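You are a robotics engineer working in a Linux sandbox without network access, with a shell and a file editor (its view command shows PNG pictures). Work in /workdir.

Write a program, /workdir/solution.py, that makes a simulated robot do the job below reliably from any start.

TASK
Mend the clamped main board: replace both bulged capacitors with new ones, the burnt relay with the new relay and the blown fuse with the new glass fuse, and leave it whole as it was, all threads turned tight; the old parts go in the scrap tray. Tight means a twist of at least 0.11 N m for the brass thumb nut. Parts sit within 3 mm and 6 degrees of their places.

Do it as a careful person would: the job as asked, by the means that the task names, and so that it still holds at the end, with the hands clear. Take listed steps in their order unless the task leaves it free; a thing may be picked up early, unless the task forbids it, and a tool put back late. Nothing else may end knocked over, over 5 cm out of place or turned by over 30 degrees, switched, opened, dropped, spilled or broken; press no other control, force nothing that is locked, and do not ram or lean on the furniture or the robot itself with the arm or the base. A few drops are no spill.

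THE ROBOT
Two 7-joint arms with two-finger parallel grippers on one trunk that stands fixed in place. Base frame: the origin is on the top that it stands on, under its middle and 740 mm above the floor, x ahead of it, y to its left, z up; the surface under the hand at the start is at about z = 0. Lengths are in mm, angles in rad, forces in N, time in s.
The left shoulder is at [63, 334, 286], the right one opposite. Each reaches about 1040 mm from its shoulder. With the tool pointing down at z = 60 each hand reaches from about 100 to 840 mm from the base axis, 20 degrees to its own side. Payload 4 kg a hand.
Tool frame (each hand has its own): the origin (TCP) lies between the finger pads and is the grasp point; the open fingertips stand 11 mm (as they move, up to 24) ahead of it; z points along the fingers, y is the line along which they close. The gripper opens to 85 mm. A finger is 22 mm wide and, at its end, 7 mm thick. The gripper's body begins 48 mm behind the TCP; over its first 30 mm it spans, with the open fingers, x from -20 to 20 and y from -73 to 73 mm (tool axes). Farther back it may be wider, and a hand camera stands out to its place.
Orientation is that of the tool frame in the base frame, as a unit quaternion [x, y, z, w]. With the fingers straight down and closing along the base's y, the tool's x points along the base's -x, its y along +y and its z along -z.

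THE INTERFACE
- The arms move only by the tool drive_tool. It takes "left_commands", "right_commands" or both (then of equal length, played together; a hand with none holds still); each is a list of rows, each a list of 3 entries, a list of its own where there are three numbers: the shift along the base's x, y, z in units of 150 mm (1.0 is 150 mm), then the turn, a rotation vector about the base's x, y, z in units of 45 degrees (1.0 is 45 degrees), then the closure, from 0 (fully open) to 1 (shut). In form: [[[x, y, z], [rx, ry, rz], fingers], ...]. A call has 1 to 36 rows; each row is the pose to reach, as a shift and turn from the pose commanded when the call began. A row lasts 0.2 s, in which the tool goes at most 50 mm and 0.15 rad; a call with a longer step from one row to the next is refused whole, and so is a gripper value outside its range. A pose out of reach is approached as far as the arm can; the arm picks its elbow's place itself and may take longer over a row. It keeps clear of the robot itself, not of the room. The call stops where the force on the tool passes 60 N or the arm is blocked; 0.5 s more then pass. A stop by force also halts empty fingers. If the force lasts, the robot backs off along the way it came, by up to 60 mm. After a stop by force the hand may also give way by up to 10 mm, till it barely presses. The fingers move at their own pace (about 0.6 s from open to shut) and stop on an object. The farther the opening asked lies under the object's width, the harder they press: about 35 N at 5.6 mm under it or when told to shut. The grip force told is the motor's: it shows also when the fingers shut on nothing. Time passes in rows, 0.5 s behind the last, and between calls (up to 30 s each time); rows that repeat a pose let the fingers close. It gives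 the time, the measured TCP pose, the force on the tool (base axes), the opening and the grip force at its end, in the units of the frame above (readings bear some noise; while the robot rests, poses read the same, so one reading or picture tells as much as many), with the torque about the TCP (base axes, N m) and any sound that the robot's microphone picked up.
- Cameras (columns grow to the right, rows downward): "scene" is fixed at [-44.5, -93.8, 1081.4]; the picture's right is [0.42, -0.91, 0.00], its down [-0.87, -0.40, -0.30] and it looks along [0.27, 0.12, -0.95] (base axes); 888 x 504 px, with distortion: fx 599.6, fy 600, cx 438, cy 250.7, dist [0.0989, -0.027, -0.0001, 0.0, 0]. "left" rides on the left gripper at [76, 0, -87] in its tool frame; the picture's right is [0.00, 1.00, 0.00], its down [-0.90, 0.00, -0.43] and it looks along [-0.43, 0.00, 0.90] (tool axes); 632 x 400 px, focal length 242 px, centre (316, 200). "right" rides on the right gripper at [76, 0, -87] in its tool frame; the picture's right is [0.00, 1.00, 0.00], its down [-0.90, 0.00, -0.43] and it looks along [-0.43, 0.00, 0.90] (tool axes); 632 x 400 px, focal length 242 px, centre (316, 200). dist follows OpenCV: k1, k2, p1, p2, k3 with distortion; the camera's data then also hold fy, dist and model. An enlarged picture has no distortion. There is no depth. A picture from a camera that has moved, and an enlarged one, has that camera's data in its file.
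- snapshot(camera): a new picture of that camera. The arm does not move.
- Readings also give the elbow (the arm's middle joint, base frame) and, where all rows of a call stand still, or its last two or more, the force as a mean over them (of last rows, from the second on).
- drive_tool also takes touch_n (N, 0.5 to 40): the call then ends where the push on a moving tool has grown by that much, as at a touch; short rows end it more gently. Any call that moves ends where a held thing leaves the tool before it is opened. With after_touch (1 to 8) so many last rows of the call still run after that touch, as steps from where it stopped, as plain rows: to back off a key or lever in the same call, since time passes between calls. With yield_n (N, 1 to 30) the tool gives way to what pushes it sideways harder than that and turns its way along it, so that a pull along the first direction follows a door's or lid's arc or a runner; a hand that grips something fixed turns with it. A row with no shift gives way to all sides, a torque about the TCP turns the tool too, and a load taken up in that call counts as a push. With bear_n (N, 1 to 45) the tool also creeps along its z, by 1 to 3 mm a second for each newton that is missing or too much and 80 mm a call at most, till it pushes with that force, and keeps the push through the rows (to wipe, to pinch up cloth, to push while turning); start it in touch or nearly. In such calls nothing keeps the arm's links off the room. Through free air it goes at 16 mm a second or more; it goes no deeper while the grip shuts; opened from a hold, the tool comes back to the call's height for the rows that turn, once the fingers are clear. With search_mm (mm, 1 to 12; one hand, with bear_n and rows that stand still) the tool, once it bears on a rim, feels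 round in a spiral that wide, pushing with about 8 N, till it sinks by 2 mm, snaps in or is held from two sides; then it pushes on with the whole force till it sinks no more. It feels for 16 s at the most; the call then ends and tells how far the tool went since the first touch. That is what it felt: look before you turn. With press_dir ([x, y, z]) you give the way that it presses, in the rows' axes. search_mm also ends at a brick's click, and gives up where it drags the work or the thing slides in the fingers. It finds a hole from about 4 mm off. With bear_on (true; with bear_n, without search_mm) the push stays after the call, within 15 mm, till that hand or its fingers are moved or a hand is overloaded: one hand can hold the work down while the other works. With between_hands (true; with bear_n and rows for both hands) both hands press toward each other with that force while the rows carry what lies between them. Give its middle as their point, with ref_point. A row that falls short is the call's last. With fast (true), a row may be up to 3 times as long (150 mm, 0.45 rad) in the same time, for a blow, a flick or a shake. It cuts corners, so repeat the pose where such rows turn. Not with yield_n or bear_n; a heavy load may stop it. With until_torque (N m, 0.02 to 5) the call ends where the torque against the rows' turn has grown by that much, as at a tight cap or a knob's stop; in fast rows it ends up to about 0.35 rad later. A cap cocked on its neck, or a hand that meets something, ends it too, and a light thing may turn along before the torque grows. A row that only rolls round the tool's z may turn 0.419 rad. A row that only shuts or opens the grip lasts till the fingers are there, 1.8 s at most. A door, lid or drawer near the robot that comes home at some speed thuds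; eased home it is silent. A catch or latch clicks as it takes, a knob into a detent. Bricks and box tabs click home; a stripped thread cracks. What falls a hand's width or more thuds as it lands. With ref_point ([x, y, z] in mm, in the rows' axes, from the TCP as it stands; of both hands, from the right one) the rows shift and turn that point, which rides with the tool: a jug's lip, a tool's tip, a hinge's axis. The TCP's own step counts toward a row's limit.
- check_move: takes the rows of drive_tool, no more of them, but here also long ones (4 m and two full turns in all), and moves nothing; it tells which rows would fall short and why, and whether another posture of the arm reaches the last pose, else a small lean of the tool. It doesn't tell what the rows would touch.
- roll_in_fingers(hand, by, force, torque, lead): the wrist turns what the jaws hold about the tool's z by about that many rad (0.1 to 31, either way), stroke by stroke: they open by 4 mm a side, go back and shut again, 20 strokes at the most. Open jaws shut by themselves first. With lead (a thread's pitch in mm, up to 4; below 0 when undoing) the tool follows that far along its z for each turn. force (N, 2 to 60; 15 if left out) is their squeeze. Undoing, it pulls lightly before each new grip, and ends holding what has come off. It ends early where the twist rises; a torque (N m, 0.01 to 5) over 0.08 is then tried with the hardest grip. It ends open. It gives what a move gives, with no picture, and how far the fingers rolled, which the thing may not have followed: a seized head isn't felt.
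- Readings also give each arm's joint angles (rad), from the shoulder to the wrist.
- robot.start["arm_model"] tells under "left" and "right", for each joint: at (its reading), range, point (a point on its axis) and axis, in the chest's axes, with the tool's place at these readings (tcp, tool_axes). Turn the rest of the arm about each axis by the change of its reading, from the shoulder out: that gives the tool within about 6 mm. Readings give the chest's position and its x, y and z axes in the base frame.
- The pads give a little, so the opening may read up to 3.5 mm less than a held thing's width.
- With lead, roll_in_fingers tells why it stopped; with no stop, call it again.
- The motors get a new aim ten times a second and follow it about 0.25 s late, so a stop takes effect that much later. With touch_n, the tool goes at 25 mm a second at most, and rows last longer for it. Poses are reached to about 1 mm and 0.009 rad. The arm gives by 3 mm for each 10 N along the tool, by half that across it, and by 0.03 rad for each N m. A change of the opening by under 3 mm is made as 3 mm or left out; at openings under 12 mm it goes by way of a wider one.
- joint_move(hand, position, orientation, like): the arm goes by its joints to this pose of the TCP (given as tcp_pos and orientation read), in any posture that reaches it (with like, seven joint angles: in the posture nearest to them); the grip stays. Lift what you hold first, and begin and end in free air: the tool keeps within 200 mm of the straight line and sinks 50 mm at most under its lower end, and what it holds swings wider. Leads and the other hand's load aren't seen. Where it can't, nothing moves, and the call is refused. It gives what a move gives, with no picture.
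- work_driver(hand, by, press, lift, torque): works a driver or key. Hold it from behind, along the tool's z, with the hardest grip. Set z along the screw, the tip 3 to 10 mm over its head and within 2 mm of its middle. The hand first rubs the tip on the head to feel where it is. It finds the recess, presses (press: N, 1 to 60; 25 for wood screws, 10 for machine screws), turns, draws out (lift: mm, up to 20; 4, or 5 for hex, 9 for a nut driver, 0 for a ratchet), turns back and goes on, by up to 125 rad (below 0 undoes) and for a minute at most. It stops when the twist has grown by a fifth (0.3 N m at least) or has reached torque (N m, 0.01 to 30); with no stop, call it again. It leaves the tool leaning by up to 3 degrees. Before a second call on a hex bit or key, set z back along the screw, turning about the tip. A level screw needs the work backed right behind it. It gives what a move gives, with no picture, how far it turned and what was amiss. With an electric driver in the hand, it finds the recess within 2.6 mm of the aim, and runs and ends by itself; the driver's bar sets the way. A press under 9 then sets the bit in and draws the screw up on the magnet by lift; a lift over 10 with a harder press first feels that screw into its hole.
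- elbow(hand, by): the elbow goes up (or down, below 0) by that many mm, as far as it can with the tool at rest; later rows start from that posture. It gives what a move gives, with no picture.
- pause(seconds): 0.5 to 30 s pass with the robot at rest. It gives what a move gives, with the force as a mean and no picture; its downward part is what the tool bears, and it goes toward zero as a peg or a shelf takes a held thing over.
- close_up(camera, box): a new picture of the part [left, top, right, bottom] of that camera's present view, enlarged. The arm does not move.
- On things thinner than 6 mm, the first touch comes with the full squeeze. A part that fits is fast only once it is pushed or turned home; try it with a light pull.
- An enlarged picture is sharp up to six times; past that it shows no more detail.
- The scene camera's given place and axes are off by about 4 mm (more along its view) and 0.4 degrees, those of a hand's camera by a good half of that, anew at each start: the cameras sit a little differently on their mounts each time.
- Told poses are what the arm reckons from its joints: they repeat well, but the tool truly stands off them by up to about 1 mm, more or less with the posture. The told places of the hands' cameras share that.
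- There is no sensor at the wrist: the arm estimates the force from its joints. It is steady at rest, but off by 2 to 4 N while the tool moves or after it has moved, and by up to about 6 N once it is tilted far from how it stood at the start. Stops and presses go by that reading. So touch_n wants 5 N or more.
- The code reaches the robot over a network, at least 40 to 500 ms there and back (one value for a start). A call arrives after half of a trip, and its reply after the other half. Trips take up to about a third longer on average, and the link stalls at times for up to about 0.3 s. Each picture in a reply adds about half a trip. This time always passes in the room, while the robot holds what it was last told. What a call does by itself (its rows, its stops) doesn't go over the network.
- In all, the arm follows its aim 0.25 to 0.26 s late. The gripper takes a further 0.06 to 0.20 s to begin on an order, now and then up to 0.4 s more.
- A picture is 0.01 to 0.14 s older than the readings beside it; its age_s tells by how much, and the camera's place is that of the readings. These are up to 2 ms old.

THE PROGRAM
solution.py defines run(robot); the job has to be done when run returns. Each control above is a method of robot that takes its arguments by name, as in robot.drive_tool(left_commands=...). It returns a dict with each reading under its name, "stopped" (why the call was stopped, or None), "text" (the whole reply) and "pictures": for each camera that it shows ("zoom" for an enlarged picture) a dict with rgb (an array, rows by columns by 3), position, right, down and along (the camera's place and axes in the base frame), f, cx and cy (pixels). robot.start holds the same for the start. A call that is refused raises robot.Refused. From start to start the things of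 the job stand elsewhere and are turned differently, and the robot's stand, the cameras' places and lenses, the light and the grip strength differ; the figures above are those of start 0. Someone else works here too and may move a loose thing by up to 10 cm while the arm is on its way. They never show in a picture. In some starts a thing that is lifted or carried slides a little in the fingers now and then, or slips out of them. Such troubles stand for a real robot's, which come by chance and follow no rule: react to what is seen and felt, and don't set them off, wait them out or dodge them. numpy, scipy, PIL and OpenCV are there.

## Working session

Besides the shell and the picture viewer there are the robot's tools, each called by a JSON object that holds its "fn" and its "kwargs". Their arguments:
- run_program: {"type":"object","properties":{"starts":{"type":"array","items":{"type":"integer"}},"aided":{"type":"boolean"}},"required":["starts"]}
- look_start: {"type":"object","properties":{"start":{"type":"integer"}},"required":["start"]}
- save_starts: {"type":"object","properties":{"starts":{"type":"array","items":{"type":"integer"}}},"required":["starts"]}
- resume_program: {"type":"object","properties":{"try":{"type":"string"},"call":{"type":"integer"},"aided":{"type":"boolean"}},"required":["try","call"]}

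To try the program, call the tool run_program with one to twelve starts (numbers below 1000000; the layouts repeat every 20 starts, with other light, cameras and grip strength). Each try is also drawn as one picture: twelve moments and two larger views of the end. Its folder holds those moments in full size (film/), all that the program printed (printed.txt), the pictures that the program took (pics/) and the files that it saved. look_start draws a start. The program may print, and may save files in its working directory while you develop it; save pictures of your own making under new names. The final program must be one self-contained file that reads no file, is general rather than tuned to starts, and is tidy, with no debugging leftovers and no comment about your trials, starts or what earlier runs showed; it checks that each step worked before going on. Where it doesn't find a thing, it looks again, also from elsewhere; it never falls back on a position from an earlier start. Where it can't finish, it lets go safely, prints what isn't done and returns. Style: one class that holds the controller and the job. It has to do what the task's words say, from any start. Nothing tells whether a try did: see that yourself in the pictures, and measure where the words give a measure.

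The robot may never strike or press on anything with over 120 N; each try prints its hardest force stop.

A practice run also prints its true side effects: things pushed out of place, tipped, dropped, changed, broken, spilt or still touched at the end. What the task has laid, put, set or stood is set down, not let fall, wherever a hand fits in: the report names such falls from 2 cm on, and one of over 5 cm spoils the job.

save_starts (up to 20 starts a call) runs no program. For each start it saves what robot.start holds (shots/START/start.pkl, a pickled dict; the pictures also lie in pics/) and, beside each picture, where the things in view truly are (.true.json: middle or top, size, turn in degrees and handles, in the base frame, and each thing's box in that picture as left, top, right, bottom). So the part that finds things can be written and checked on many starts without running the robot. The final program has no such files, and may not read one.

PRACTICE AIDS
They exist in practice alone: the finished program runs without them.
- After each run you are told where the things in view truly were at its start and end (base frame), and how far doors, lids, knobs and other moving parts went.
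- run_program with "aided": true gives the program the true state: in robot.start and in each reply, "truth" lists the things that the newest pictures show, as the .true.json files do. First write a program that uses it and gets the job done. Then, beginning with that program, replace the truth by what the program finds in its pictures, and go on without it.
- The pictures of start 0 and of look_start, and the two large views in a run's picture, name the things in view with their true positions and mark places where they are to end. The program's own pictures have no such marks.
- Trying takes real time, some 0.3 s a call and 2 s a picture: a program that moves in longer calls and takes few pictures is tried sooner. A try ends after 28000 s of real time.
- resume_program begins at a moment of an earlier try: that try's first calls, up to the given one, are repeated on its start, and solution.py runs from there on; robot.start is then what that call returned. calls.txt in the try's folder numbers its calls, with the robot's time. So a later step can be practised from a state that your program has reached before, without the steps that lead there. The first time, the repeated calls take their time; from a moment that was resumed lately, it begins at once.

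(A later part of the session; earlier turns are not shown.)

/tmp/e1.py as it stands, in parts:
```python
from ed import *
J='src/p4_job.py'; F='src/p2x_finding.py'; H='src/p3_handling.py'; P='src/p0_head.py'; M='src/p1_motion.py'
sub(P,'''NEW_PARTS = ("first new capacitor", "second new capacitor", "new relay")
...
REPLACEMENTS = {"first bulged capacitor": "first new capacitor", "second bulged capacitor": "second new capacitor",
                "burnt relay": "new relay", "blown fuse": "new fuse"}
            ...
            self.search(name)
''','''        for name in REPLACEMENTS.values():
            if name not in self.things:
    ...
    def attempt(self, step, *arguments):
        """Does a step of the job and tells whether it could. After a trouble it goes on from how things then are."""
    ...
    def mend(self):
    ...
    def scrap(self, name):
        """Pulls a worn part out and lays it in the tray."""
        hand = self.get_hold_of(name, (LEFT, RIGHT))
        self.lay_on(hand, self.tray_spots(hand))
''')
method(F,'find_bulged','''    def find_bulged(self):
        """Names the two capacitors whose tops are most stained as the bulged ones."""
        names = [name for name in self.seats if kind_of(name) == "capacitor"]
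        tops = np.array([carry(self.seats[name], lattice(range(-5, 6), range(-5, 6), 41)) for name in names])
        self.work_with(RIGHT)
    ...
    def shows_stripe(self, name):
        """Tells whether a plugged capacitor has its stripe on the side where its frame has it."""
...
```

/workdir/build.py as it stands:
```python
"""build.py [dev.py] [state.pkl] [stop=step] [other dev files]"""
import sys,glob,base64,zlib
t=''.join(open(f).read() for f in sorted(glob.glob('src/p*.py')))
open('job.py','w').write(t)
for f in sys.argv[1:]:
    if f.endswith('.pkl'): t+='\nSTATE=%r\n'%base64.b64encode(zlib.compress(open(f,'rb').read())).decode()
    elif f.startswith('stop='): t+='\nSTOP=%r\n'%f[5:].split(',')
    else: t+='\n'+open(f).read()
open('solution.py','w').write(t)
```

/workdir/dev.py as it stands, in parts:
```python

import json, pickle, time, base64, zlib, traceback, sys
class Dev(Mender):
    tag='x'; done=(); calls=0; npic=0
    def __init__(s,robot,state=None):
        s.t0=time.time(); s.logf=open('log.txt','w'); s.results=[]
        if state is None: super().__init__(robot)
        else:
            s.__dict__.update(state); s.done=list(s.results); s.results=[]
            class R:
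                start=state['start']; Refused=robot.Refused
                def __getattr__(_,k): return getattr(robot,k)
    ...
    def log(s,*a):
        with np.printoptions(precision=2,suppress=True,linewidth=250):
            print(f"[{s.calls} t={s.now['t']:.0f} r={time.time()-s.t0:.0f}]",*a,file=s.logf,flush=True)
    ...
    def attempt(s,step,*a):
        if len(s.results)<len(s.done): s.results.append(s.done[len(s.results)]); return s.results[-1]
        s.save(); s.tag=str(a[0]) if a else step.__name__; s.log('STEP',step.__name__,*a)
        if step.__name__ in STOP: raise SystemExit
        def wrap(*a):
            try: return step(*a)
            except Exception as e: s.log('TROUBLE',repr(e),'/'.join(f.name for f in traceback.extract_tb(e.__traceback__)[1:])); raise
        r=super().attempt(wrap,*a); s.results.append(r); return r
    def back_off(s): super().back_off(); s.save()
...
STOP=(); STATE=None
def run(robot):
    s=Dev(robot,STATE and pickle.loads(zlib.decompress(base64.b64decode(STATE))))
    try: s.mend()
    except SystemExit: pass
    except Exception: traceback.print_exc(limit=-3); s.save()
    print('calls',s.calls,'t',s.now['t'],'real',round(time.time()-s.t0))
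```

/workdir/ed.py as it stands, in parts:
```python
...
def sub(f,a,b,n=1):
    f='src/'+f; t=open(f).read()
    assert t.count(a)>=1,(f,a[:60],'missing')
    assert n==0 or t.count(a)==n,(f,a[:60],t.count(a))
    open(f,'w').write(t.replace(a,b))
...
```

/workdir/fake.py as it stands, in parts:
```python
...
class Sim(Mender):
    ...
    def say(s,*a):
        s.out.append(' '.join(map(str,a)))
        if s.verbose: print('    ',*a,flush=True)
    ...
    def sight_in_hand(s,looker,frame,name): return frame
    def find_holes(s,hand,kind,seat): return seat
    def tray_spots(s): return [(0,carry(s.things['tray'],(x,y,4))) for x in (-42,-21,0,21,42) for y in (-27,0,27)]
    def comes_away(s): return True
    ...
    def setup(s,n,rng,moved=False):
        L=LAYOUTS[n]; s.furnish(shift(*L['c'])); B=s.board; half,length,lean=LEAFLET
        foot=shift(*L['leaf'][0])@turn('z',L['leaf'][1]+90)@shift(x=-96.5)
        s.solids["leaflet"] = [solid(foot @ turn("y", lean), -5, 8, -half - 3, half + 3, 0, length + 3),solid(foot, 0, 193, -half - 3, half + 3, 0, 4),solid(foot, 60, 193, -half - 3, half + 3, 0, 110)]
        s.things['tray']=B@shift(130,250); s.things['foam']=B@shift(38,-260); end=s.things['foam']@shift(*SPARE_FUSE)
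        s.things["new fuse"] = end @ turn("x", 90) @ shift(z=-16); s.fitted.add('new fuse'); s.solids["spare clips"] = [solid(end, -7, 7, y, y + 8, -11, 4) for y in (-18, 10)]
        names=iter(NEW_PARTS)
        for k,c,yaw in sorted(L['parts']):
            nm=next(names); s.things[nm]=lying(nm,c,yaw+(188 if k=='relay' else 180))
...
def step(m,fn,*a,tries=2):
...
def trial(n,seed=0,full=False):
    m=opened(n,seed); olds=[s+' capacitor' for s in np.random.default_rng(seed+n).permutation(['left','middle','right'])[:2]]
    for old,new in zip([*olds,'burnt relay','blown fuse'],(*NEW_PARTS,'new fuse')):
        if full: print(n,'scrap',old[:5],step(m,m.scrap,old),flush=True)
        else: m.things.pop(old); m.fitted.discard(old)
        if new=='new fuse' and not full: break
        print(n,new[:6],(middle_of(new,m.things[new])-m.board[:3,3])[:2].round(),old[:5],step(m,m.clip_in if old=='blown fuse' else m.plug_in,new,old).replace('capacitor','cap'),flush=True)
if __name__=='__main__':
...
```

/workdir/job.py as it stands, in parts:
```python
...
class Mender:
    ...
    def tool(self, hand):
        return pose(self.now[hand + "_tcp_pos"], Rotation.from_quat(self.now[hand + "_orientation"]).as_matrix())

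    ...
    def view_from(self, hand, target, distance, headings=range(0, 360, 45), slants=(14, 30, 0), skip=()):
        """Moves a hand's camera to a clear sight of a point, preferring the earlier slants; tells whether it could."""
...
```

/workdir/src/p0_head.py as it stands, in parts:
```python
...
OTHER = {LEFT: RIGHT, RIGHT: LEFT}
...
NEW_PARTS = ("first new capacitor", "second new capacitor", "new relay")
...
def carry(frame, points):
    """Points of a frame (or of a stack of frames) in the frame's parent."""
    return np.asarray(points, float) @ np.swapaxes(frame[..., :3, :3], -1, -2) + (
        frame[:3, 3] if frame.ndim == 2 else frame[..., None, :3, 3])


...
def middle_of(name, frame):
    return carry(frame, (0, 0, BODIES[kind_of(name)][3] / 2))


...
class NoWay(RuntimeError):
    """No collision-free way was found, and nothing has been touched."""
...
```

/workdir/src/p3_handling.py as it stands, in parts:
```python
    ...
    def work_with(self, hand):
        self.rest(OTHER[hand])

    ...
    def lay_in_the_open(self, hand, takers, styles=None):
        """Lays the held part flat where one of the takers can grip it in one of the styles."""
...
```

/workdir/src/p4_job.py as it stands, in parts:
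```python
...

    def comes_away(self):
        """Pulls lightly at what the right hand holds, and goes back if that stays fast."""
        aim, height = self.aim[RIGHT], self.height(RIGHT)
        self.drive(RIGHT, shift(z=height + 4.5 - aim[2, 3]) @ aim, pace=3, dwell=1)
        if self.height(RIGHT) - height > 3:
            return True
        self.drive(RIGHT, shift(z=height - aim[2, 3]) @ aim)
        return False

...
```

```bash
cd /workdir && sed -i "s#'src/p#'p#g" /tmp/e1.py && PYTHONPATH=. python3 /tmp/e1.py && cat > /tmp/e2.py <<'EOF'
from ed import *
H='p3_handling.py'
sub(H,'''        self.lay_on(hand, self.tray_spots(hand))
''','''        try:
            self.lay_on(hand, self.tray_spots(hand))
        except NoWay:
            self.lay_in_the_open(hand, [OTHER[hand]])
            raise
''')
EOF
PYTHONPATH=. python3 /tmp/e2.py && tail -30 src/p4_job.py && python3 - <<'EOF'
t=open('dev.py').read()
t=t.replace("""        if len(s.results)<len(s.done): s.results.append(s.done[len(s.results)]); return s.results[-1]
""","""        if len(s.results)<len(s.done): s.results.append(s.done[len(s.results)]); return s.results[-1]
        if s.halted: return False
""").replace("tag='x'; done=()","halted=False; tag='x'; done=()").replace("if step.__name__ in STOP: raise SystemExit","if step.__name__ in STOP: s.halted=True; return False")
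t=t.replace("r=super().attempt(wrap,*a); s.results.append(r); return r","""with contextlib.redirect_stdout(io.StringIO()) as o: r=super().attempt(wrap,*a)
        tr=o.getvalue().splitlines()
        if tr: print(step.__name__,s.tag[:12],len(tr),'|'.join(dict.fromkeys(x[9:60] for x in tr))[:150])
        s.results.append(r); return r""").replace("import json,","import contextlib, io, json,")
t=t.replace("    try: s.mend()\n    except SystemExit: pass\n","    try:\n        with contextlib.redirect_stdout(io.StringIO()) as o: s.mend()\n").replace("    print('calls'","    print('\\n'.join(l[:190 if l[:3]!='Not' else 60] for l in o.getvalue().splitlines()))\n    print('calls'")
t=t.replace("    def find_holes(","    def shows_stripe(s,n): r=super().shows_stripe(n); s.log('stripe',r,s.share); return r\n    def tray_spots(s,h): r=super().tray_spots(h); s.log('tray',s.things['tray'][:3,3],s.share); return r\n    def find_holes(")
open('dev.py','w').write(t)
t=open('fake.py').read()
t=t.replace("def tray_spots(s): return","def tray_spots(s,h):\n        s.work_with(h)\n        if not s.view_from(h,middle_of('tray',s.things['tray']),230,slants=(14,26),skip=['tray']): raise NoWay('tray')\n        return")
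t=t.replace("iter(NEW_PARTS)","iter(REPLACEMENTS.values())").replace("(*NEW_PARTS,'new fuse')","REPLACEMENTS.values()").replace("m.clip_in if old=='blown fuse' else m.plug_in","m.fit")
t=t.replace("    def comes_away","    def shows_stripe(s,name):\n        F=s.things[name]\n        for hand in sorted(OTHER,key=s.height):\n            s.work_with(hand)\n            if s.view_from(hand,middle_of(name,F),170,np.array([0,25,-25,50,-50]),(42,30),[name]): s.say('view',hand[0],(carry(s.tool(hand),s.mount[hand][:3,3])-middle_of(name,F)).round()); return True\n        s.say('NOVIEW'); return True\n    def comes_away")
open('fake.py','w').write(t)
EOF
python3 build.py && export OMP_NUM_THREADS=1 && (timeout 500 python3 fake.py '[2,15,7]' 0 -f > /tmp/f1.txt 2>&1 & timeout 500 python3 fake.py '[9,12,18]' 0 -f > /tmp/f2.txt 2>&1; wait); cat /tmp/f1.txt /tmp/f2.txt | cut -c1-200
```

```text
                print(f"Trouble: {error}.")
        return False

    def steps(self):
        """The job's steps in their order: what each does, its method and that method's arguments."""
        yield "find the board, the tray and the new parts", self.set_up
        for nut in NUTS:
            yield f"take the {nut} off", self.take_nut_off, nut
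        yield "take the cover off", self.take_cover_off
        yield "find the bulged capacitors", self.find_bulged
        for old, new in REPLACEMENTS.items():
            yield f"put the {old} in the scrap tray", self.scrap, old
            yield f"fit the {new}", self.fit, new, old
        yield "put the cover on", self.put_cover_on
        for nut in NUTS:
            yield f"screw the {nut} tight", self.put_nut_on, nut

    def mend(self):
        to_do = list(self.steps())
        try:
            while to_do and self.attempt(*to_do[0][1:]):
                to_do.pop(0)
        finally:
            for hand, step in product(OTHER, (self.set_down, self.rest)):
                self.attempt(step, hand)
            print(f"Not done: {'; '.join(step[0] for step in to_do)}." if to_do else "The board is mended.")


def run(robot):
    Mender(robot).mend()
2 scrap right Lg0 30/3
2 first  [-100. -242.] right Lg90 Rg0 view r [-73.  87. 126.] 59/6
2 scrap left  Lg0 27/3
2 second [ 128. -297.] left  Rg90 Lg0 view l [-73. -87. 126.] 76/9
2 scrap burnt Lg0 22/3
2 new re [ -91. -138.] burnt Lg105 Rg0 58/6
2 scrap blown Lg45 38/3
2 new fu [ -46. -260.] blown Lg135 37/3
15 scrap left  Rg0 34/5
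15 first  [-133.   -9.] left  Rg90 put [ 290. -390.] Lg120 Rg0 view r [-114.   -0.  126.] 113/22
15 scrap right Lg0 29/3
15 second [ 128. -334.] right Rg90 Lg0 view l [-73. -87. 126.] 60/6
15 scrap burnt Lg0 21/3
15 new re [ -37. -323.] burnt Lg90 Rg0 61/7
15 scrap blown Lg45 30/2
15 new fu [ -46. -260.] blown Lg128 29/1
7 scrap left  Lg0 32/2
7 first  [-126. -185.] left  Rg90 Lg0 view l [-73. -87. 126.] 64/5
7 scrap right Lg0 22/2
7 second [ -97. -333.] right Rg120 Lg0 view l [-73. -87. 126.] 69/15
7 scrap burnt Lg0 21/2
7 new re [-86. -67.] burnt Rg105 Lg0 57/9
7 scrap blown Lg45 24/3
7 new fu [ -46. -260.] blown Lg45 25/2
9 scrap right Lg0 30/3
9 first  [ -69. -165.] right Lg90 Rg0 view r [-73.  87. 126.] 49/6
9 scrap left  Lg0 33/3
9 second [ 198. -294.] left  Rg90 Lg0 view l [-103.  -48.  126.] 74/8
9 scrap burnt Lg0 22/3
9 new re [-108.   -6.] burnt Rg90 put [290. 240.] Lg90 Rg0 112/12
9 scrap blown Lg45 34/4
9 new fu [ -46. -260.] blown Lg135 40/2
12 scrap middl Lg0 30/3
12 first  [-128. -148.] middl Rg120 Lg0 view l [-73. -87. 126.] 89/16
12 scrap right Lg0 22/3
12 second [ -80. -225.] right Lg90 Rg0 view r [-73.  87. 126.] 66/10
12 scrap burnt Lg0 32/3
12 new re [ -94. -316.] burnt Lg105 Rg0 64/8
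12 scrap blown Lg45 38/3
12 new fu [ -46. -260.] blown Lg135 41/5
18 scrap left  Lg0 31/3
18 first  [ -79. -128.] left  Lg120 Rg0 view r [-114.   -0.  126.] 81/10
18 scrap right Lg0 29/2
18 second [   5. -201.] right Rg90 put [-130. -180.] Rg90 Lg0 view l [-73. -87. 126.] 91/7
18 scrap burnt Lg0 22/1
18 new re [-118.  -56.] burnt Rg90 Lg0 76/9
18 scrap blown Lg45 25/2
18 new fu [ -46. -260.] blown Lg135 36/2
```

```bash
cd /workdir && python3 build.py dev.py && python3 -c "import ast;ast.parse(open('solution.py').read())"
```

```text
(no output)
```

{"fn": "run_program", "kwargs": {"starts": [408,409,410,411,412,413,414,415,416,417,418,419]}}

```text
start 408: the program ran to its end; ended at 1545 s after 591 calls; force stops 0; side effects: none; picture: runs/018_start408/film.png
truly, at the start (base frame, mm): shield cover middle [240.0, 30.0, 60.0], turned -90.0 degrees; filter capacitor middle [323.0, -180.0, 11.0], turned -144.0 degrees; filter capacitor middle [155.0, -75.0, 11.0], turned 76.0 degrees; relay middle [416.0, -70.0, 7.0], turned -116.0 degrees; glass fuse middle [194.0, -230.0, 31.0], turned -90.0 degrees; brass thumb nut middle [240.0, 119.0, 90.0], turned -90.0 degrees; brass thumb nut middle [240.0, -59.0, 90.0], turned -90.0 degrees; blown fuse middle [191.0, 30.0, 46.0], turned -90.0 degrees; scrap top [370.0, 280.0, 4.0], turned -90.0 degrees; scrap tray middle [370.0, 280.0, 14.0], turned -90.0 degrees; main board leaflet middle [571.0, 22.0, 133.0], turned -91.0 degrees; lock ring middle [430.0, 465.0, 6.0], turned -90.0 degrees; six-pole ring middle [285.0, 470.0, 21.0], turned -90.0 degrees; four-pole ring middle [205.0, 470.0, 21.0], turned -90.0 degrees; magnet sleeve middle [430.0, 540.0, 15.0], turned -90.0 degrees; purity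 ring middle [285.0, 540.0, 21.0], turned -90.0 degrees
truly, at the end (base frame, mm): shield cover middle [241.0, 31.0, 59.0], turned -90.0 degrees; filter capacitor middle [240.0, 84.0, 53.0], turned -90.0 degrees; filter capacitor middle [240.0, 48.0, 52.0], turned -90.0 degrees; filter capacitor middle [240.0, 12.0, 53.0], turned -90.0 degrees; brass thumb nut middle [240.0, 119.0, 90.0], turned -106.0 degrees; brass thumb nut middle [240.0, -59.0, 90.0], turned -64.0 degrees; bulged capacitor middle [353.0, 309.0, 15.0], turned -177.0 degrees; bulged capacitor middle [357.0, 256.0, 15.0], turned -134.0 degrees; burnt relay middle [412.0, 253.0, 20.0], turned -45.0 degrees; blown fuse middle [413.0, 304.0, 7.0], turned 0.0 degrees; scrap top [370.0, 280.0, 4.0], turned -90.0 degrees; button board middle [361.0, 580.0, 28.0], turned -90.0 degrees; six-pole ring middle [285.0, 470.0, 21.0], turned -90.0 degrees; purity ring middle [285.0, 540.0, 21.0], turned -90.0 degrees; magnet sleeve middle [430.0, 540.0, 15.0], turned -90.0 degrees; lock ring middle [430.0, 465.0, 6.0], turned -90.0 degrees
fit new relay 1 the right hand closed to 0.0 mm on the new relay.
The board is mended.
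calls 590 t 1545.0 real 2221

start 409: the program ran to its end; ended at 1550 s after 580 calls; force stops 0; side effects: none; picture: runs/018_start409/film.png
truly, at the start (base frame, mm): shield cover middle [190.0, 30.0, 60.0], turned -90.0 degrees; filter capacitor middle [124.0, -136.0, 11.0], turned -28.0 degrees; filter capacitor middle [386.0, -262.0, 11.0], turned 127.0 degrees; relay middle [83.0, 21.0, 7.0], turned -80.0 degrees; glass fuse middle [144.0, -230.0, 31.0], turned -90.0 degrees; brass thumb nut middle [190.0, 119.0, 90.0], turned -90.0 degrees; brass thumb nut middle [190.0, -59.0, 90.0], turned -90.0 degrees; blown fuse middle [141.0, 30.0, 46.0], turned -90.0 degrees; scrap top [320.0, 280.0, 4.0], turned -90.0 degrees; television leaflet middle [529.0, 630.0, 133.0], turned -90.0 degrees; magnet sleeve middle [380.0, 540.0, 15.0], turned -90.0 degrees; lock ring middle [380.0, 465.0, 6.0], turned -90.0 degrees; yoke clamp middle [380.0, 611.0, 5.0], turned -90.0 degrees; main board leaflet middle [519.0, -30.0, 133.0], turned -90.0 degrees; button board middle [311.0, 580.0, 28.0], turned -90.0 degrees; steel thumb nut middle [370.0, 695.0, 8.0], turned -90.0 degrees
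truly, at the end (base frame, mm): shield cover middle [190.0, 31.0, 59.0], turned -90.0 degrees; filter capacitor middle [190.0, 84.0, 53.0], turned -90.0 degrees; filter capacitor middle [190.0, 48.0, 52.0], turned -90.0 degrees; filter capacitor middle [190.0, 12.0, 53.0], turned -90.0 degrees; relay middle [190.0, -24.0, 45.0], turned -90.0 degrees; glass fuse middle [141.0, 30.0, 46.0], turned 90.0 degrees; brass thumb nut middle [190.0, 119.0, 90.0], turned -144.0 degrees; brass thumb nut middle [190.0, -59.0, 90.0], turned 123.0 degrees; bulged capacitor middle [275.0, 278.0, 15.0], turned -90.0 degrees; bulged capacitor middle [316.0, 301.0, 15.0], turned 42.0 degrees; burnt relay middle [363.0, 252.0, 20.0], turned -45.0 degrees; blown fuse middle [320.0, 254.0, 7.0], turned 0.0 degrees; scrap top [320.0, 280.0, 4.0], turned -90.0 degrees; television leaflet middle [529.0, 630.0, 133.0], turned -90.0 degrees; button board middle [311.0, 580.0, 28.0], turned -90.0 degrees; magnet sleeve middle [380.0, 540.0, 15.0], turned -90.0 degrees
The board is mended.
calls 580 t 1550.4 real 2131

start 410: the program ran to its end; ended at 309 s after 121 calls; force stops 0; side effects: none; picture: runs/018_start410/film.png
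truly, at the start (base frame, mm): shield cover middle [240.0, 30.0, 60.0], turned -90.0 degrees; filter capacitor middle [312.0, -290.0, 11.0], turned -105.0 degrees; filter capacitor middle [123.0, -100.0, 11.0], turned 81.0 degrees; relay middle [409.0, -68.0, 7.0], turned 176.0 degrees; glass fuse middle [194.0, -230.0, 31.0], turned -90.0 degrees; brass thumb nut middle [240.0, 119.0, 90.0], turned -90.0 degrees; brass thumb nut middle [240.0, -59.0, 90.0], turned -90.0 degrees; blown fuse middle [191.0, 30.0, 46.0], turned -90.0 degrees; scrap top [370.0, 280.0, 4.0], turned -90.0 degrees; main board leaflet middle [558.0, -33.0, 133.0], turned -93.0 degrees; scrap tray middle [370.0, 280.0, 14.0], turned -90.0 degrees; lock ring middle [430.0, 465.0, 6.0], turned -90.0 degrees; six-pole ring middle [285.0, 470.0, 21.0], turned -90.0 degrees; magnet sleeve middle [430.0, 540.0, 15.0], turned -90.0 degrees; button board middle [361.0, 580.0, 28.0], turned -90.0 degrees; purity ring middle [285.0, 540.0, 21.0], turned -90.0 degrees
truly, at the end (base frame, mm): shield cover middle [240.0, 30.0, 60.0], turned -90.0 degrees; filter capacitor middle [312.0, -290.0, 11.0], turned -105.0 degrees; filter capacitor middle [123.0, -100.0, 11.0], turned 81.0 degrees; relay middle [409.0, -68.0, 7.0], turned 176.0 degrees; glass fuse middle [194.0, -230.0, 31.0], turned -90.0 degrees; brass thumb nut middle [240.0, 119.0, 95.0], turned 142.0 degrees; brass thumb nut middle [240.0, -59.0, 90.0], turned -90.0 degrees; blown fuse middle [191.0, 30.0, 46.0], turned -90.0 degrees; scrap top [370.0, 280.0, 4.0], turned -90.0 degrees; button board middle [361.0, 580.0, 28.0], turned -90.0 degrees; six-pole ring middle [285.0, 470.0, 21.0], turned -90.0 degrees; purity ring middle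 [285.0, 540.0, 21.0], turned -90.0 degrees; magnet sleeve middle [430.0, 540.0, 15.0], turned -90.0 degrees; lock ring middle [430.0, 465.0, 6.0], turned -90.0 degrees; television leaflet middle [579.0, 630.0, 133.0], turned -90.0 degrees; four-pole ring middle [285.0, 610.0, 21.0], turned -90.0 degrees
take_nut_off left nut 6 the right hand has no free way.
Not done: take the left nut off; take the right nut off; tak
calls 121 t 308.9 real 502

start 411: the program ran to its end; ended at 568 s after 235 calls; force stops 0; side effects: none; picture: runs/018_start411/film.png
truly, at the start (base frame, mm): shield cover middle [240.0, 80.0, 60.0], turned -90.0 degrees; filter capacitor middle [136.0, -248.0, 11.0], turned -88.0 degrees; filter capacitor middle [190.0, -233.0, 11.0], turned 123.0 degrees; relay middle [103.0, 14.0, 7.0], turned 128.0 degrees; glass fuse middle [194.0, -180.0, 31.0], turned -90.0 degrees; brass thumb nut middle [240.0, 169.0, 90.0], turned -90.0 degrees; brass thumb nut middle [240.0, -9.0, 90.0], turned -90.0 degrees; blown fuse middle [191.0, 80.0, 46.0], turned -90.0 degrees; scrap top [370.0, 330.0, 4.0], turned -90.0 degrees; main board leaflet middle [498.0, -1.0, 133.0], turned -88.0 degrees; television leaflet middle [579.0, 680.0, 133.0], turned -90.0 degrees; button board middle [361.0, 630.0, 28.0], turned -90.0 degrees; magnet sleeve middle [430.0, 590.0, 15.0], turned -90.0 degrees; lock ring middle [430.0, 515.0, 6.0], turned -90.0 degrees; yoke clamp middle [430.0, 661.0, 5.0], turned -90.0 degrees; purity ring middle [285.0, 590.0, 21.0], turned -90.0 degrees
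truly, at the end (base frame, mm): shield cover middle [354.0, -311.0, 24.0], turned 180.0 degrees; filter capacitor middle [136.0, -248.0, 11.0], turned -88.0 degrees; filter capacitor middle [240.0, 98.0, 52.0], turned -90.0 degrees; filter capacitor middle [201.0, -347.0, 11.0], turned -179.0 degrees; relay middle [103.0, 14.0, 7.0], turned 128.0 degrees; glass fuse middle [194.0, -180.0, 31.0], turned -90.0 degrees; brass thumb nut middle [228.0, 288.0, 7.0], turned 80.0 degrees; brass thumb nut middle [171.0, -104.0, 7.0], turned 169.0 degrees; bulged capacitor middle [347.0, 306.0, 15.0], turned -180.0 degrees; bulged capacitor middle [240.0, 62.0, 52.0], turned -90.0 degrees; burnt relay middle [240.0, 26.0, 45.0], turned -90.0 degrees; blown fuse middle [191.0, 80.0, 46.0], turned -90.0 degrees; scrap top [370.0, 330.0, 4.0], turned -90.0 degrees; four-pole ring middle [205.0, 520.0, 21.0], turned -90.0 degrees; scrap tray middle [370.0, 330.0, 14.0], turned -90.0 degrees; television leaflet middle [579.0, 680.0, 133.0], turned -90.0 degrees
fit first new ca 6 the left hand has no free way.
Not done: fit the first new capacitor; put the second bulged
calls 235 t 567.6 real 874

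start 412: the program ran to its end; ended at 1238 s after 552 calls; force stops 0; side effects: none; picture: runs/018_start412/film.png
truly, at the start (base frame, mm): shield cover middle [190.0, 80.0, 60.0], turned -90.0 degrees; filter capacitor middle [107.0, -146.0, 11.0], turned -156.0 degrees; relay middle [98.0, -234.0, 7.0], turned 35.0 degrees; glass fuse middle [144.0, -180.0, 31.0], turned -90.0 degrees; brass thumb nut middle [190.0, 169.0, 90.0], turned -90.0 degrees; brass thumb nut middle [190.0, -9.0, 90.0], turned -90.0 degrees; blown fuse middle [141.0, 80.0, 46.0], turned -90.0 degrees; scrap top [320.0, 330.0, 4.0], turned -90.0 degrees; main board leaflet middle [468.0, 25.0, 133.0], turned -78.0 degrees; television leaflet middle [528.0, 680.0, 133.0], turned -90.0 degrees; lock ring middle [380.0, 515.0, 6.0], turned -90.0 degrees; magnet sleeve middle [380.0, 590.0, 15.0], turned -90.0 degrees; button board middle [311.0, 630.0, 28.0], turned -90.0 degrees; yoke clamp middle [380.0, 661.0, 5.0], turned -90.0 degrees; six-pole ring middle [235.0, 520.0, 21.0], turned -90.0 degrees; purity ring middle [235.0, 590.0, 21.0], turned -90.0 degrees
truly, at the end (base frame, mm): shield cover middle [392.0, -401.0, 24.0], turned -180.0 degrees; filter capacitor middle [190.0, 62.0, 53.0], turned -90.0 degrees; filter capacitor middle [190.0, 98.0, 52.0], turned -90.0 degrees; filter capacitor middle [190.0, 134.0, 53.0], turned -90.0 degrees; relay middle [190.0, 25.0, 45.0], turned -90.0 degrees; glass fuse middle [181.0, -283.0, 3.0], turned -90.0 degrees; brass thumb nut middle [390.0, -282.0, 7.0], turned -103.0 degrees; brass thumb nut middle [330.0, -102.0, 7.0], turned -57.0 degrees; bulged capacitor middle [344.0, 302.0, 15.0], turned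 -9.0 degrees; bulged capacitor middle [299.0, 333.0, 15.0], turned -91.0 degrees; burnt relay middle [374.0, 359.0, 11.0], turned 179.0 degrees; blown fuse middle [341.0, 357.0, 7.0], turned 0.0 degrees; scrap top [320.0, 330.0, 4.0], turned -90.0 degrees; lock ring middle [380.0, 515.0, 6.0], turned -90.0 degrees; magnet sleeve middle [380.0, 590.0, 15.0], turned -90.0 degrees; television leaflet middle [528.0, 680.0, 133.0], turned -90.0 degrees
fit first new ca 1 the first new capacitor does not go into its socket
fit new fuse 6 the left hand has no free way.
Not done: fit the new fuse; put the cover on; screw the left
calls 552 t 1237.5 real 1753

start 413: the program ran to its end; ended at 1671 s after 577 calls; force stops 0; side effects: none; picture: runs/018_start413/film.png
truly, at the start (base frame, mm): shield cover middle [240.0, 30.0, 60.0], turned -90.0 degrees; filter capacitor middle [445.0, -247.0, 11.0], turned 5.0 degrees; filter capacitor middle [292.0, -190.0, 11.0], turned 88.0 degrees; relay middle [195.0, -126.0, 7.0], turned -63.0 degrees; glass fuse middle [194.0, -230.0, 31.0], turned -90.0 degrees; brass thumb nut middle [240.0, 119.0, 90.0], turned -90.0 degrees; brass thumb nut middle [240.0, -59.0, 90.0], turned -90.0 degrees; blown fuse middle [191.0, 30.0, 46.0], turned -90.0 degrees; scrap top [370.0, 280.0, 4.0], turned -90.0 degrees; scrap tray middle [370.0, 280.0, 14.0], turned -90.0 degrees; main board leaflet middle [572.0, 84.0, 133.0], turned -91.0 degrees; six-pole ring middle [285.0, 470.0, 21.0], turned -90.0 degrees; lock ring middle [430.0, 465.0, 6.0], turned -90.0 degrees; four-pole ring middle [205.0, 470.0, 21.0], turned -90.0 degrees; purity ring middle [285.0, 540.0, 21.0], turned -90.0 degrees; magnet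 sleeve middle [430.0, 540.0, 15.0], turned -90.0 degrees
truly, at the end (base frame, mm): shield cover middle [240.0, 30.0, 59.0], turned -90.0 degrees; relay middle [240.0, -23.0, 45.0], turned -90.0 degrees; glass fuse middle [191.0, 30.0, 46.0], turned 90.0 degrees; brass thumb nut middle [240.0, 119.0, 90.0], turned -170.0 degrees; brass thumb nut middle [240.0, -59.0, 90.0], turned 101.0 degrees; bulged capacitor middle [338.0, 275.0, 15.0], turned -135.0 degrees; bulged capacitor middle [371.0, 306.0, 15.0], turned -136.0 degrees; burnt relay middle [413.0, 253.0, 20.0], turned 0.0 degrees; blown fuse middle [414.0, 308.0, 7.0], turned -89.0 degrees; scrap top [370.0, 280.0, 4.0], turned -90.0 degrees; button board middle [361.0, 580.0, 28.0], turned -90.0 degrees; six-pole ring middle [285.0, 470.0, 21.0], turned -90.0 degrees; purity ring middle [285.0, 540.0, 21.0], turned -90.0 degrees; magnet sleeve middle [430.0, 540.0, 15.0], turned -90.0 degrees; lock ring middle [430.0, 465.0, 6.0], turned -90.0 degrees; television leaflet middle [578.0, 630.0, 133.0], turned -90.0 degrees
The board is mended.
calls 576 t 1670.6 real 2229

start 414: the program ran to its end; ended at 811 s after 321 calls; force stops 0; side effects: none; picture: runs/018_start414/film.png
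truly, at the start (base frame, mm): shield cover middle [290.0, 30.0, 60.0], turned -90.0 degrees; filter capacitor middle [469.0, -59.0, 11.0], turned -22.0 degrees; filter capacitor middle [182.0, -246.0, 11.0], turned -144.0 degrees; relay middle [327.0, -172.0, 7.0], turned -65.0 degrees; glass fuse middle [244.0, -230.0, 31.0], turned -90.0 degrees; brass thumb nut middle [290.0, 119.0, 90.0], turned -90.0 degrees; brass thumb nut middle [290.0, -59.0, 90.0], turned -90.0 degrees; blown fuse middle [241.0, 30.0, 46.0], turned -90.0 degrees; scrap top [420.0, 280.0, 4.0], turned -90.0 degrees; main board leaflet middle [619.0, -44.0, 133.0], turned -89.0 degrees; scrap tray middle [420.0, 280.0, 14.0], turned -90.0 degrees; lock ring middle [480.0, 465.0, 6.0], turned -90.0 degrees; six-pole ring middle [335.0, 470.0, 21.0], turned -90.0 degrees; magnet sleeve middle [480.0, 540.0, 15.0], turned -90.0 degrees; purity ring middle [335.0, 540.0, 21.0], turned -90.0 degrees; button board middle [411.0, 580.0, 28.0], turned -90.0 degrees
truly, at the end (base frame, mm): shield cover middle [290.0, 30.0, 60.0], turned -90.0 degrees; filter capacitor middle [469.0, -59.0, 11.0], turned -22.0 degrees; filter capacitor middle [182.0, -246.0, 11.0], turned -144.0 degrees; relay middle [327.0, -172.0, 7.0], turned -65.0 degrees; glass fuse middle [244.0, -230.0, 31.0], turned -90.0 degrees; brass thumb nut middle [250.0, 239.0, 7.0], turned -103.0 degrees; brass thumb nut middle [222.0, -39.0, 9.0], turned -67.0 degrees; blown fuse middle [241.0, 30.0, 46.0], turned -90.0 degrees; scrap top [420.0, 280.0, 4.0], turned -90.0 degrees; six-pole ring middle [335.0, 470.0, 21.0], turned -90.0 degrees; purity ring middle [335.0, 540.0, 21.0], turned -90.0 degrees; button board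 middle [411.0, 580.0, 28.0], turned -90.0 degrees; four-pole ring middle [255.0, 470.0, 21.0], turned -90.0 degrees; four-pole ring middle [335.0, 610.0, 21.0], turned -90.0 degrees; six-pole ring middle [255.0, 540.0, 21.0], turned -90.0 degrees; magnet sleeve middle [480.0, 540.0, 15.0], turned -90.0 degrees
take_nut_off right nut 6 the right nut slipped out of the right hand.|the right nut is nowhere to be seen.|no hand can get at the right nut.
Not done: take the right nut off; take the cover off; find t
calls 321 t 811.0 real 1106

start 415: the program ran to its end; ended at 2055 s after 831 calls; force stops 0; side effects: none; picture: runs/018_start415/film.png
truly, at the start (base frame, mm): shield cover middle [190.0, 130.0, 60.0], turned -90.0 degrees; filter capacitor middle [55.0, 119.0, 11.0], turned -136.0 degrees; filter capacitor middle [315.0, -203.0, 11.0], turned 150.0 degrees; relay middle [156.0, -194.0, 7.0], turned -22.0 degrees; glass fuse middle [144.0, -130.0, 31.0], turned -90.0 degrees; brass thumb nut middle [190.0, 219.0, 90.0], turned -90.0 degrees; brass thumb nut middle [190.0, 41.0, 90.0], turned -90.0 degrees; blown fuse middle [141.0, 130.0, 46.0], turned -90.0 degrees; scrap top [320.0, 380.0, 4.0], turned -90.0 degrees; main board leaflet middle [482.0, 49.0, 133.0], turned -81.0 degrees; television leaflet middle [528.0, 730.0, 133.0], turned -90.0 degrees; lock ring middle [380.0, 565.0, 6.0], turned -90.0 degrees; magnet sleeve middle [380.0, 640.0, 15.0], turned -90.0 degrees; button board middle [311.0, 680.0, 28.0], turned -90.0 degrees; scrap tray middle [320.0, 380.0, 14.0], turned -90.0 degrees; six-pole ring middle [235.0, 570.0, 21.0], turned -90.0 degrees
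truly, at the end (base frame, mm): shield cover middle [190.0, 130.0, 59.0], turned -90.0 degrees; filter capacitor middle [190.0, 112.0, 53.0], turned -90.0 degrees; filter capacitor middle [190.0, 184.0, 53.0], turned -90.0 degrees; relay middle [190.0, 76.0, 45.0], turned -90.0 degrees; glass fuse middle [141.0, 130.0, 46.0], turned 90.0 degrees; brass thumb nut middle [190.0, 219.0, 90.0], turned -113.0 degrees; brass thumb nut middle [190.0, 41.0, 90.0], turned -109.0 degrees; bulged capacitor middle [321.0, 367.0, 15.0], turned -40.0 degrees; bulged capacitor middle [370.0, 358.0, 23.0], turned -11.0 degrees; burnt relay middle [283.0, 381.0, 11.0], turned -70.0 degrees; blown fuse middle [363.0, 408.0, 7.0], turned -45.0 degrees; scrap top [320.0, 380.0, 4.0], turned -90.0 degrees; lock ring middle [380.0, 565.0, 6.0], turned -90.0 degrees; scrap tray middle [320.0, 380.0, 14.0], turned -90.0 degrees; six-pole ring middle [235.0, 570.0, 21.0], turned -90.0 degrees; magnet sleeve middle [380.0, 640.0, 15.0], turned -90.0 degrees
fit first new ca 3 the first new capacitor does not go into its socket
put_nut_on left nut 2 the right hand has no free way.
The board is mended.
calls 827 t 2055.4 real 2776

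start 416: the program ran to its end; ended at 1859 s after 623 calls; force stops 0; side effects: none; picture: runs/018_start416/film.png
truly, at the start (base frame, mm): shield cover middle [240.0, 30.0, 60.0], turned -90.0 degrees; filter capacitor middle [293.0, -137.0, 14.0], turned -42.0 degrees; filter capacitor middle [98.0, -121.0, 11.0], turned 121.0 degrees; relay middle [445.0, -269.0, 7.0], turned 122.0 degrees; glass fuse middle [194.0, -230.0, 31.0], turned -90.0 degrees; brass thumb nut middle [240.0, 119.0, 90.0], turned -90.0 degrees; brass thumb nut middle [240.0, -59.0, 90.0], turned -90.0 degrees; blown fuse middle [191.0, 30.0, 46.0], turned -90.0 degrees; scrap top [370.0, 280.0, 4.0], turned -90.0 degrees; main board leaflet middle [538.0, -13.0, 133.0], turned -89.0 degrees; scrap tray middle [370.0, 280.0, 14.0], turned -90.0 degrees; lock ring middle [430.0, 465.0, 6.0], turned -90.0 degrees; six-pole ring middle [285.0, 470.0, 21.0], turned -90.0 degrees; magnet sleeve middle [430.0, 540.0, 15.0], turned -90.0 degrees; button board middle [361.0, 580.0, 28.0], turned -90.0 degrees; purity ring middle [285.0, 540.0, 21.0], turned -90.0 degrees
truly, at the end (base frame, mm): shield cover middle [240.0, 31.0, 59.0], turned -90.0 degrees; filter capacitor middle [240.0, 84.0, 52.0], turned -90.0 degrees; relay middle [240.0, -24.0, 45.0], turned -90.0 degrees; glass fuse middle [191.0, 30.0, 46.0], turned 90.0 degrees; brass thumb nut middle [240.0, 119.0, 90.0], turned -160.0 degrees; brass thumb nut middle [240.0, -59.0, 90.0], turned 89.0 degrees; bulged capacitor middle [351.0, 261.0, 15.0], turned 0.0 degrees; bulged capacitor middle [395.0, 310.0, 15.0], turned -89.0 degrees; burnt relay middle [414.0, 253.0, 20.0], turned 0.0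 degrees; scrap top [370.0, 280.0, 4.0], turned -90.0 degrees; button board middle [361.0, 580.0, 28.0], turned -90.0 degrees; six-pole ring middle [285.0, 470.0, 21.0], turned -90.0 degrees; purity ring middle [285.0, 540.0, 21.0], turned -90.0 degrees; magnet sleeve middle [430.0, 540.0, 15.0], turned -90.0 degrees; lock ring middle [430.0, 465.0, 6.0], turned -90.0 degrees; television leaflet middle [578.0, 630.0, 133.0], turned -90.0 degrees
The board is mended.
calls 619 t 1859.0 real 2486

start 417: the program ran to its end; ended at 843 s after 338 calls; force stops 0; side effects: none; picture: runs/018_start417/film.png
truly, at the start (base frame, mm): shield cover middle [290.0, 80.0, 60.0], turned -90.0 degrees; filter capacitor middle [156.0, 39.0, 11.0], turned 135.0 degrees; filter capacitor middle [478.0, -73.0, 11.0], turned 29.0 degrees; relay middle [295.0, -223.0, 7.0], turned 172.0 degrees; glass fuse middle [244.0, -180.0, 31.0], turned -90.0 degrees; brass thumb nut middle [290.0, 169.0, 90.0], turned -90.0 degrees; brass thumb nut middle [290.0, -9.0, 90.0], turned -90.0 degrees; blown fuse middle [241.0, 80.0, 46.0], turned -90.0 degrees; scrap top [420.0, 330.0, 4.0], turned -90.0 degrees; main board leaflet middle [619.0, 35.0, 133.0], turned -90.0 degrees; scrap tray middle [420.0, 330.0, 14.0], turned -90.0 degrees; six-pole ring middle [335.0, 520.0, 21.0], turned -90.0 degrees; lock ring middle [480.0, 515.0, 6.0], turned -90.0 degrees; four-pole ring middle [255.0, 520.0, 21.0], turned -90.0 degrees; purity ring middle [335.0, 590.0, 21.0], turned -90.0 degrees; magnet sleeve middle [480.0, 590.0, 15.0], turned -90.0 degrees
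truly, at the end (base frame, mm): shield cover middle [429.0, -341.0, 24.0], turned -135.0 degrees; filter capacitor middle [158.0, 55.0, 11.0], turned 46.0 degrees; relay middle [295.0, -223.0, 7.0], turned 172.0 degrees; glass fuse middle [244.0, -180.0, 31.0], turned -90.0 degrees; brass thumb nut middle [159.0, 170.0, 7.0], turned -4.0 degrees; brass thumb nut middle [159.0, -69.0, 7.0], turned 177.0 degrees; bulged capacitor middle [401.0, 314.0, 15.0], turned 0.0 degrees; bulged capacitor middle [451.0, 361.0, 15.0], turned -89.0 degrees; burnt relay middle [290.0, 26.0, 45.0], turned -90.0 degrees; blown fuse middle [241.0, 80.0, 46.0], turned -90.0 degrees; scrap top [420.0, 330.0, 4.0], turned -90.0 degrees; six-pole ring middle [335.0, 520.0, 21.0], turned -90.0 degrees; purity ring middle [335.0, 590.0, 21.0], turned -90.0 degrees; four-pole ring middle [255.0, 520.0, 21.0], turned -90.0 degrees; button board middle [411.0, 630.0, 28.0], turned -90.0 degrees; lock ring middle [480.0, 515.0, 6.0], turned -90.0 degrees
fit second new c 6 the left hand was held up: None.|the right hand has no free way.
Not done: fit the second new capacitor; put the burnt relay 
calls 337 t 842.5 real 1287

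start 418: the program ran to its end; ended at 2048 s after 901 calls; force stops 0; side effects: none; picture: runs/018_start418/film.png
truly, at the start (base frame, mm): shield cover middle [290.0, 130.0, 60.0], turned -90.0 degrees; filter capacitor middle [297.0, -73.0, 11.0], turned -41.0 degrees; filter capacitor middle [211.0, -1.0, 11.0], turned -93.0 degrees; relay middle [173.0, 71.0, 7.0], turned -83.0 degrees; glass fuse middle [244.0, -130.0, 31.0], turned -90.0 degrees; brass thumb nut middle [290.0, 219.0, 90.0], turned -90.0 degrees; brass thumb nut middle [290.0, 41.0, 90.0], turned -90.0 degrees; blown fuse middle [241.0, 130.0, 46.0], turned -90.0 degrees; scrap top [420.0, 380.0, 4.0], turned -90.0 degrees; main board leaflet middle [541.0, 60.0, 133.0], turned -89.0 degrees; scrap tray middle [420.0, 380.0, 14.0], turned -90.0 degrees; six-pole ring middle [335.0, 570.0, 21.0], turned -90.0 degrees; four-pole ring middle [255.0, 570.0, 21.0], turned -90.0 degrees; lock ring middle [480.0, 565.0, 6.0], turned -90.0 degrees; purity ring middle [335.0, 640.0, 21.0], turned -90.0 degrees; button board middle [411.0, 680.0, 28.0], turned -90.0 degrees
truly, at the end (base frame, mm): shield cover middle [430.0, -352.0, 24.0], turned -180.0 degrees; filter capacitor middle [290.0, 184.0, 53.0], turned -90.0 degrees; filter capacitor middle [288.0, 148.0, 53.0], turned -90.0 degrees; filter capacitor middle [165.0, -50.0, 11.0], turned -90.0 degrees; relay middle [173.0, 71.0, 7.0], turned -83.0 degrees; glass fuse middle [244.0, -130.0, 31.0], turned -90.0 degrees; brass thumb nut middle [160.0, 190.0, 7.0], turned 85.0 degrees; brass thumb nut middle [429.0, -231.0, 7.0], turned -96.0 degrees; bulged capacitor middle [442.0, 382.0, 15.0], turned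 179.0 degrees; bulged capacitor middle [402.0, 353.0, 15.0], turned 0.0 degrees; burnt relay middle [290.0, 76.0, 45.0], turned -90.0 degrees; blown fuse middle [241.0, 130.0, 46.0], turned -90.0 degrees; scrap top [420.0, 380.0, 4.0], turned -90.0 degrees; six-pole ring middle [335.0, 570.0, 21.0], turned -90.0 degrees; scrap tray middle [420.0, 380.0, 14.0], turned -90.0 degrees; four-pole ring middle [255.0, 570.0, 21.0], turned -90.0 degrees
scrap first bulged 2 the first bulged capacitor slipped out of the left |the first bulged capacitor is nowhere to be seen.
fit second new c 6 the second new capacitor does not go into its socke
Not done: fit the second new capacitor; put the burnt relay 
calls 897 t 2047.9 real 2784

start 419: the program ran to its end; ended at 1537 s after 548 calls; force stops 0; side effects: none; picture: runs/018_start419/film.png
truly, at the start (base frame, mm): shield cover middle [290.0, 80.0, 60.0], turned -90.0 degrees; filter capacitor middle [155.0, 56.0, 11.0], turned 165.0 degrees; filter capacitor middle [207.0, -114.0, 11.0], turned -78.0 degrees; relay middle [248.0, -268.0, 7.0], turned -167.0 degrees; glass fuse middle [244.0, -180.0, 31.0], turned -90.0 degrees; brass thumb nut middle [290.0, 169.0, 90.0], turned -90.0 degrees; brass thumb nut middle [290.0, -9.0, 90.0], turned -90.0 degrees; blown fuse middle [241.0, 80.0, 46.0], turned -90.0 degrees; scrap top [420.0, 330.0, 4.0], turned -90.0 degrees; main board leaflet middle [588.0, -60.0, 133.0], turned -82.0 degrees; scrap tray middle [420.0, 330.0, 14.0], turned -90.0 degrees; lock ring middle [480.0, 515.0, 6.0], turned -90.0 degrees; six-pole ring middle [335.0, 520.0, 21.0], turned -90.0 degrees; magnet sleeve middle [480.0, 590.0, 15.0], turned -90.0 degrees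; purity ring middle [335.0, 590.0, 21.0], turned -90.0 degrees
truly, at the end (base frame, mm): shield cover middle [290.0, 81.0, 59.0], turned -90.0 degrees; filter capacitor middle [290.0, 62.0, 53.0], turned -90.0 degrees; filter capacitor middle [290.0, 98.0, 52.0], turned -90.0 degrees; filter capacitor middle [290.0, 135.0, 52.0], turned -90.0 degrees; relay middle [290.0, 26.0, 45.0], turned -90.0 degrees; glass fuse middle [241.0, 80.0, 46.0], turned 90.0 degrees; brass thumb nut middle [290.0, 169.0, 90.0], turned 87.0 degrees; brass thumb nut middle [290.0, -9.0, 90.0], turned -26.0 degrees; bulged capacitor middle [397.0, 300.0, 15.0], turned 180.0 degrees; bulged capacitor middle [376.0, 363.0, 15.0], turned -133.0 degrees; burnt relay middle [450.0, 327.0, 11.0], turned -13.0 degrees; blown fuse middle [421.0, 357.0, 7.0], turned 0.0 degrees; scrap top [420.0, 330.0, 4.0], turned -90.0 degrees; six-pole ring middle [335.0, 520.0, 21.0], turned -90.0 degrees; purity ring middle [335.0, 590.0, 21.0], turned -90.0 degrees; four-pole ring middle [255.0, 520.0, 21.0], turned -90.0 degrees
fit second new c 3 the right hand closed to 0.0 mm on the second new c|the second new capacitor slipped out of the right h|the left hand has no free way.
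The board is mended.
calls 546 t 1536.5 real 2150
```

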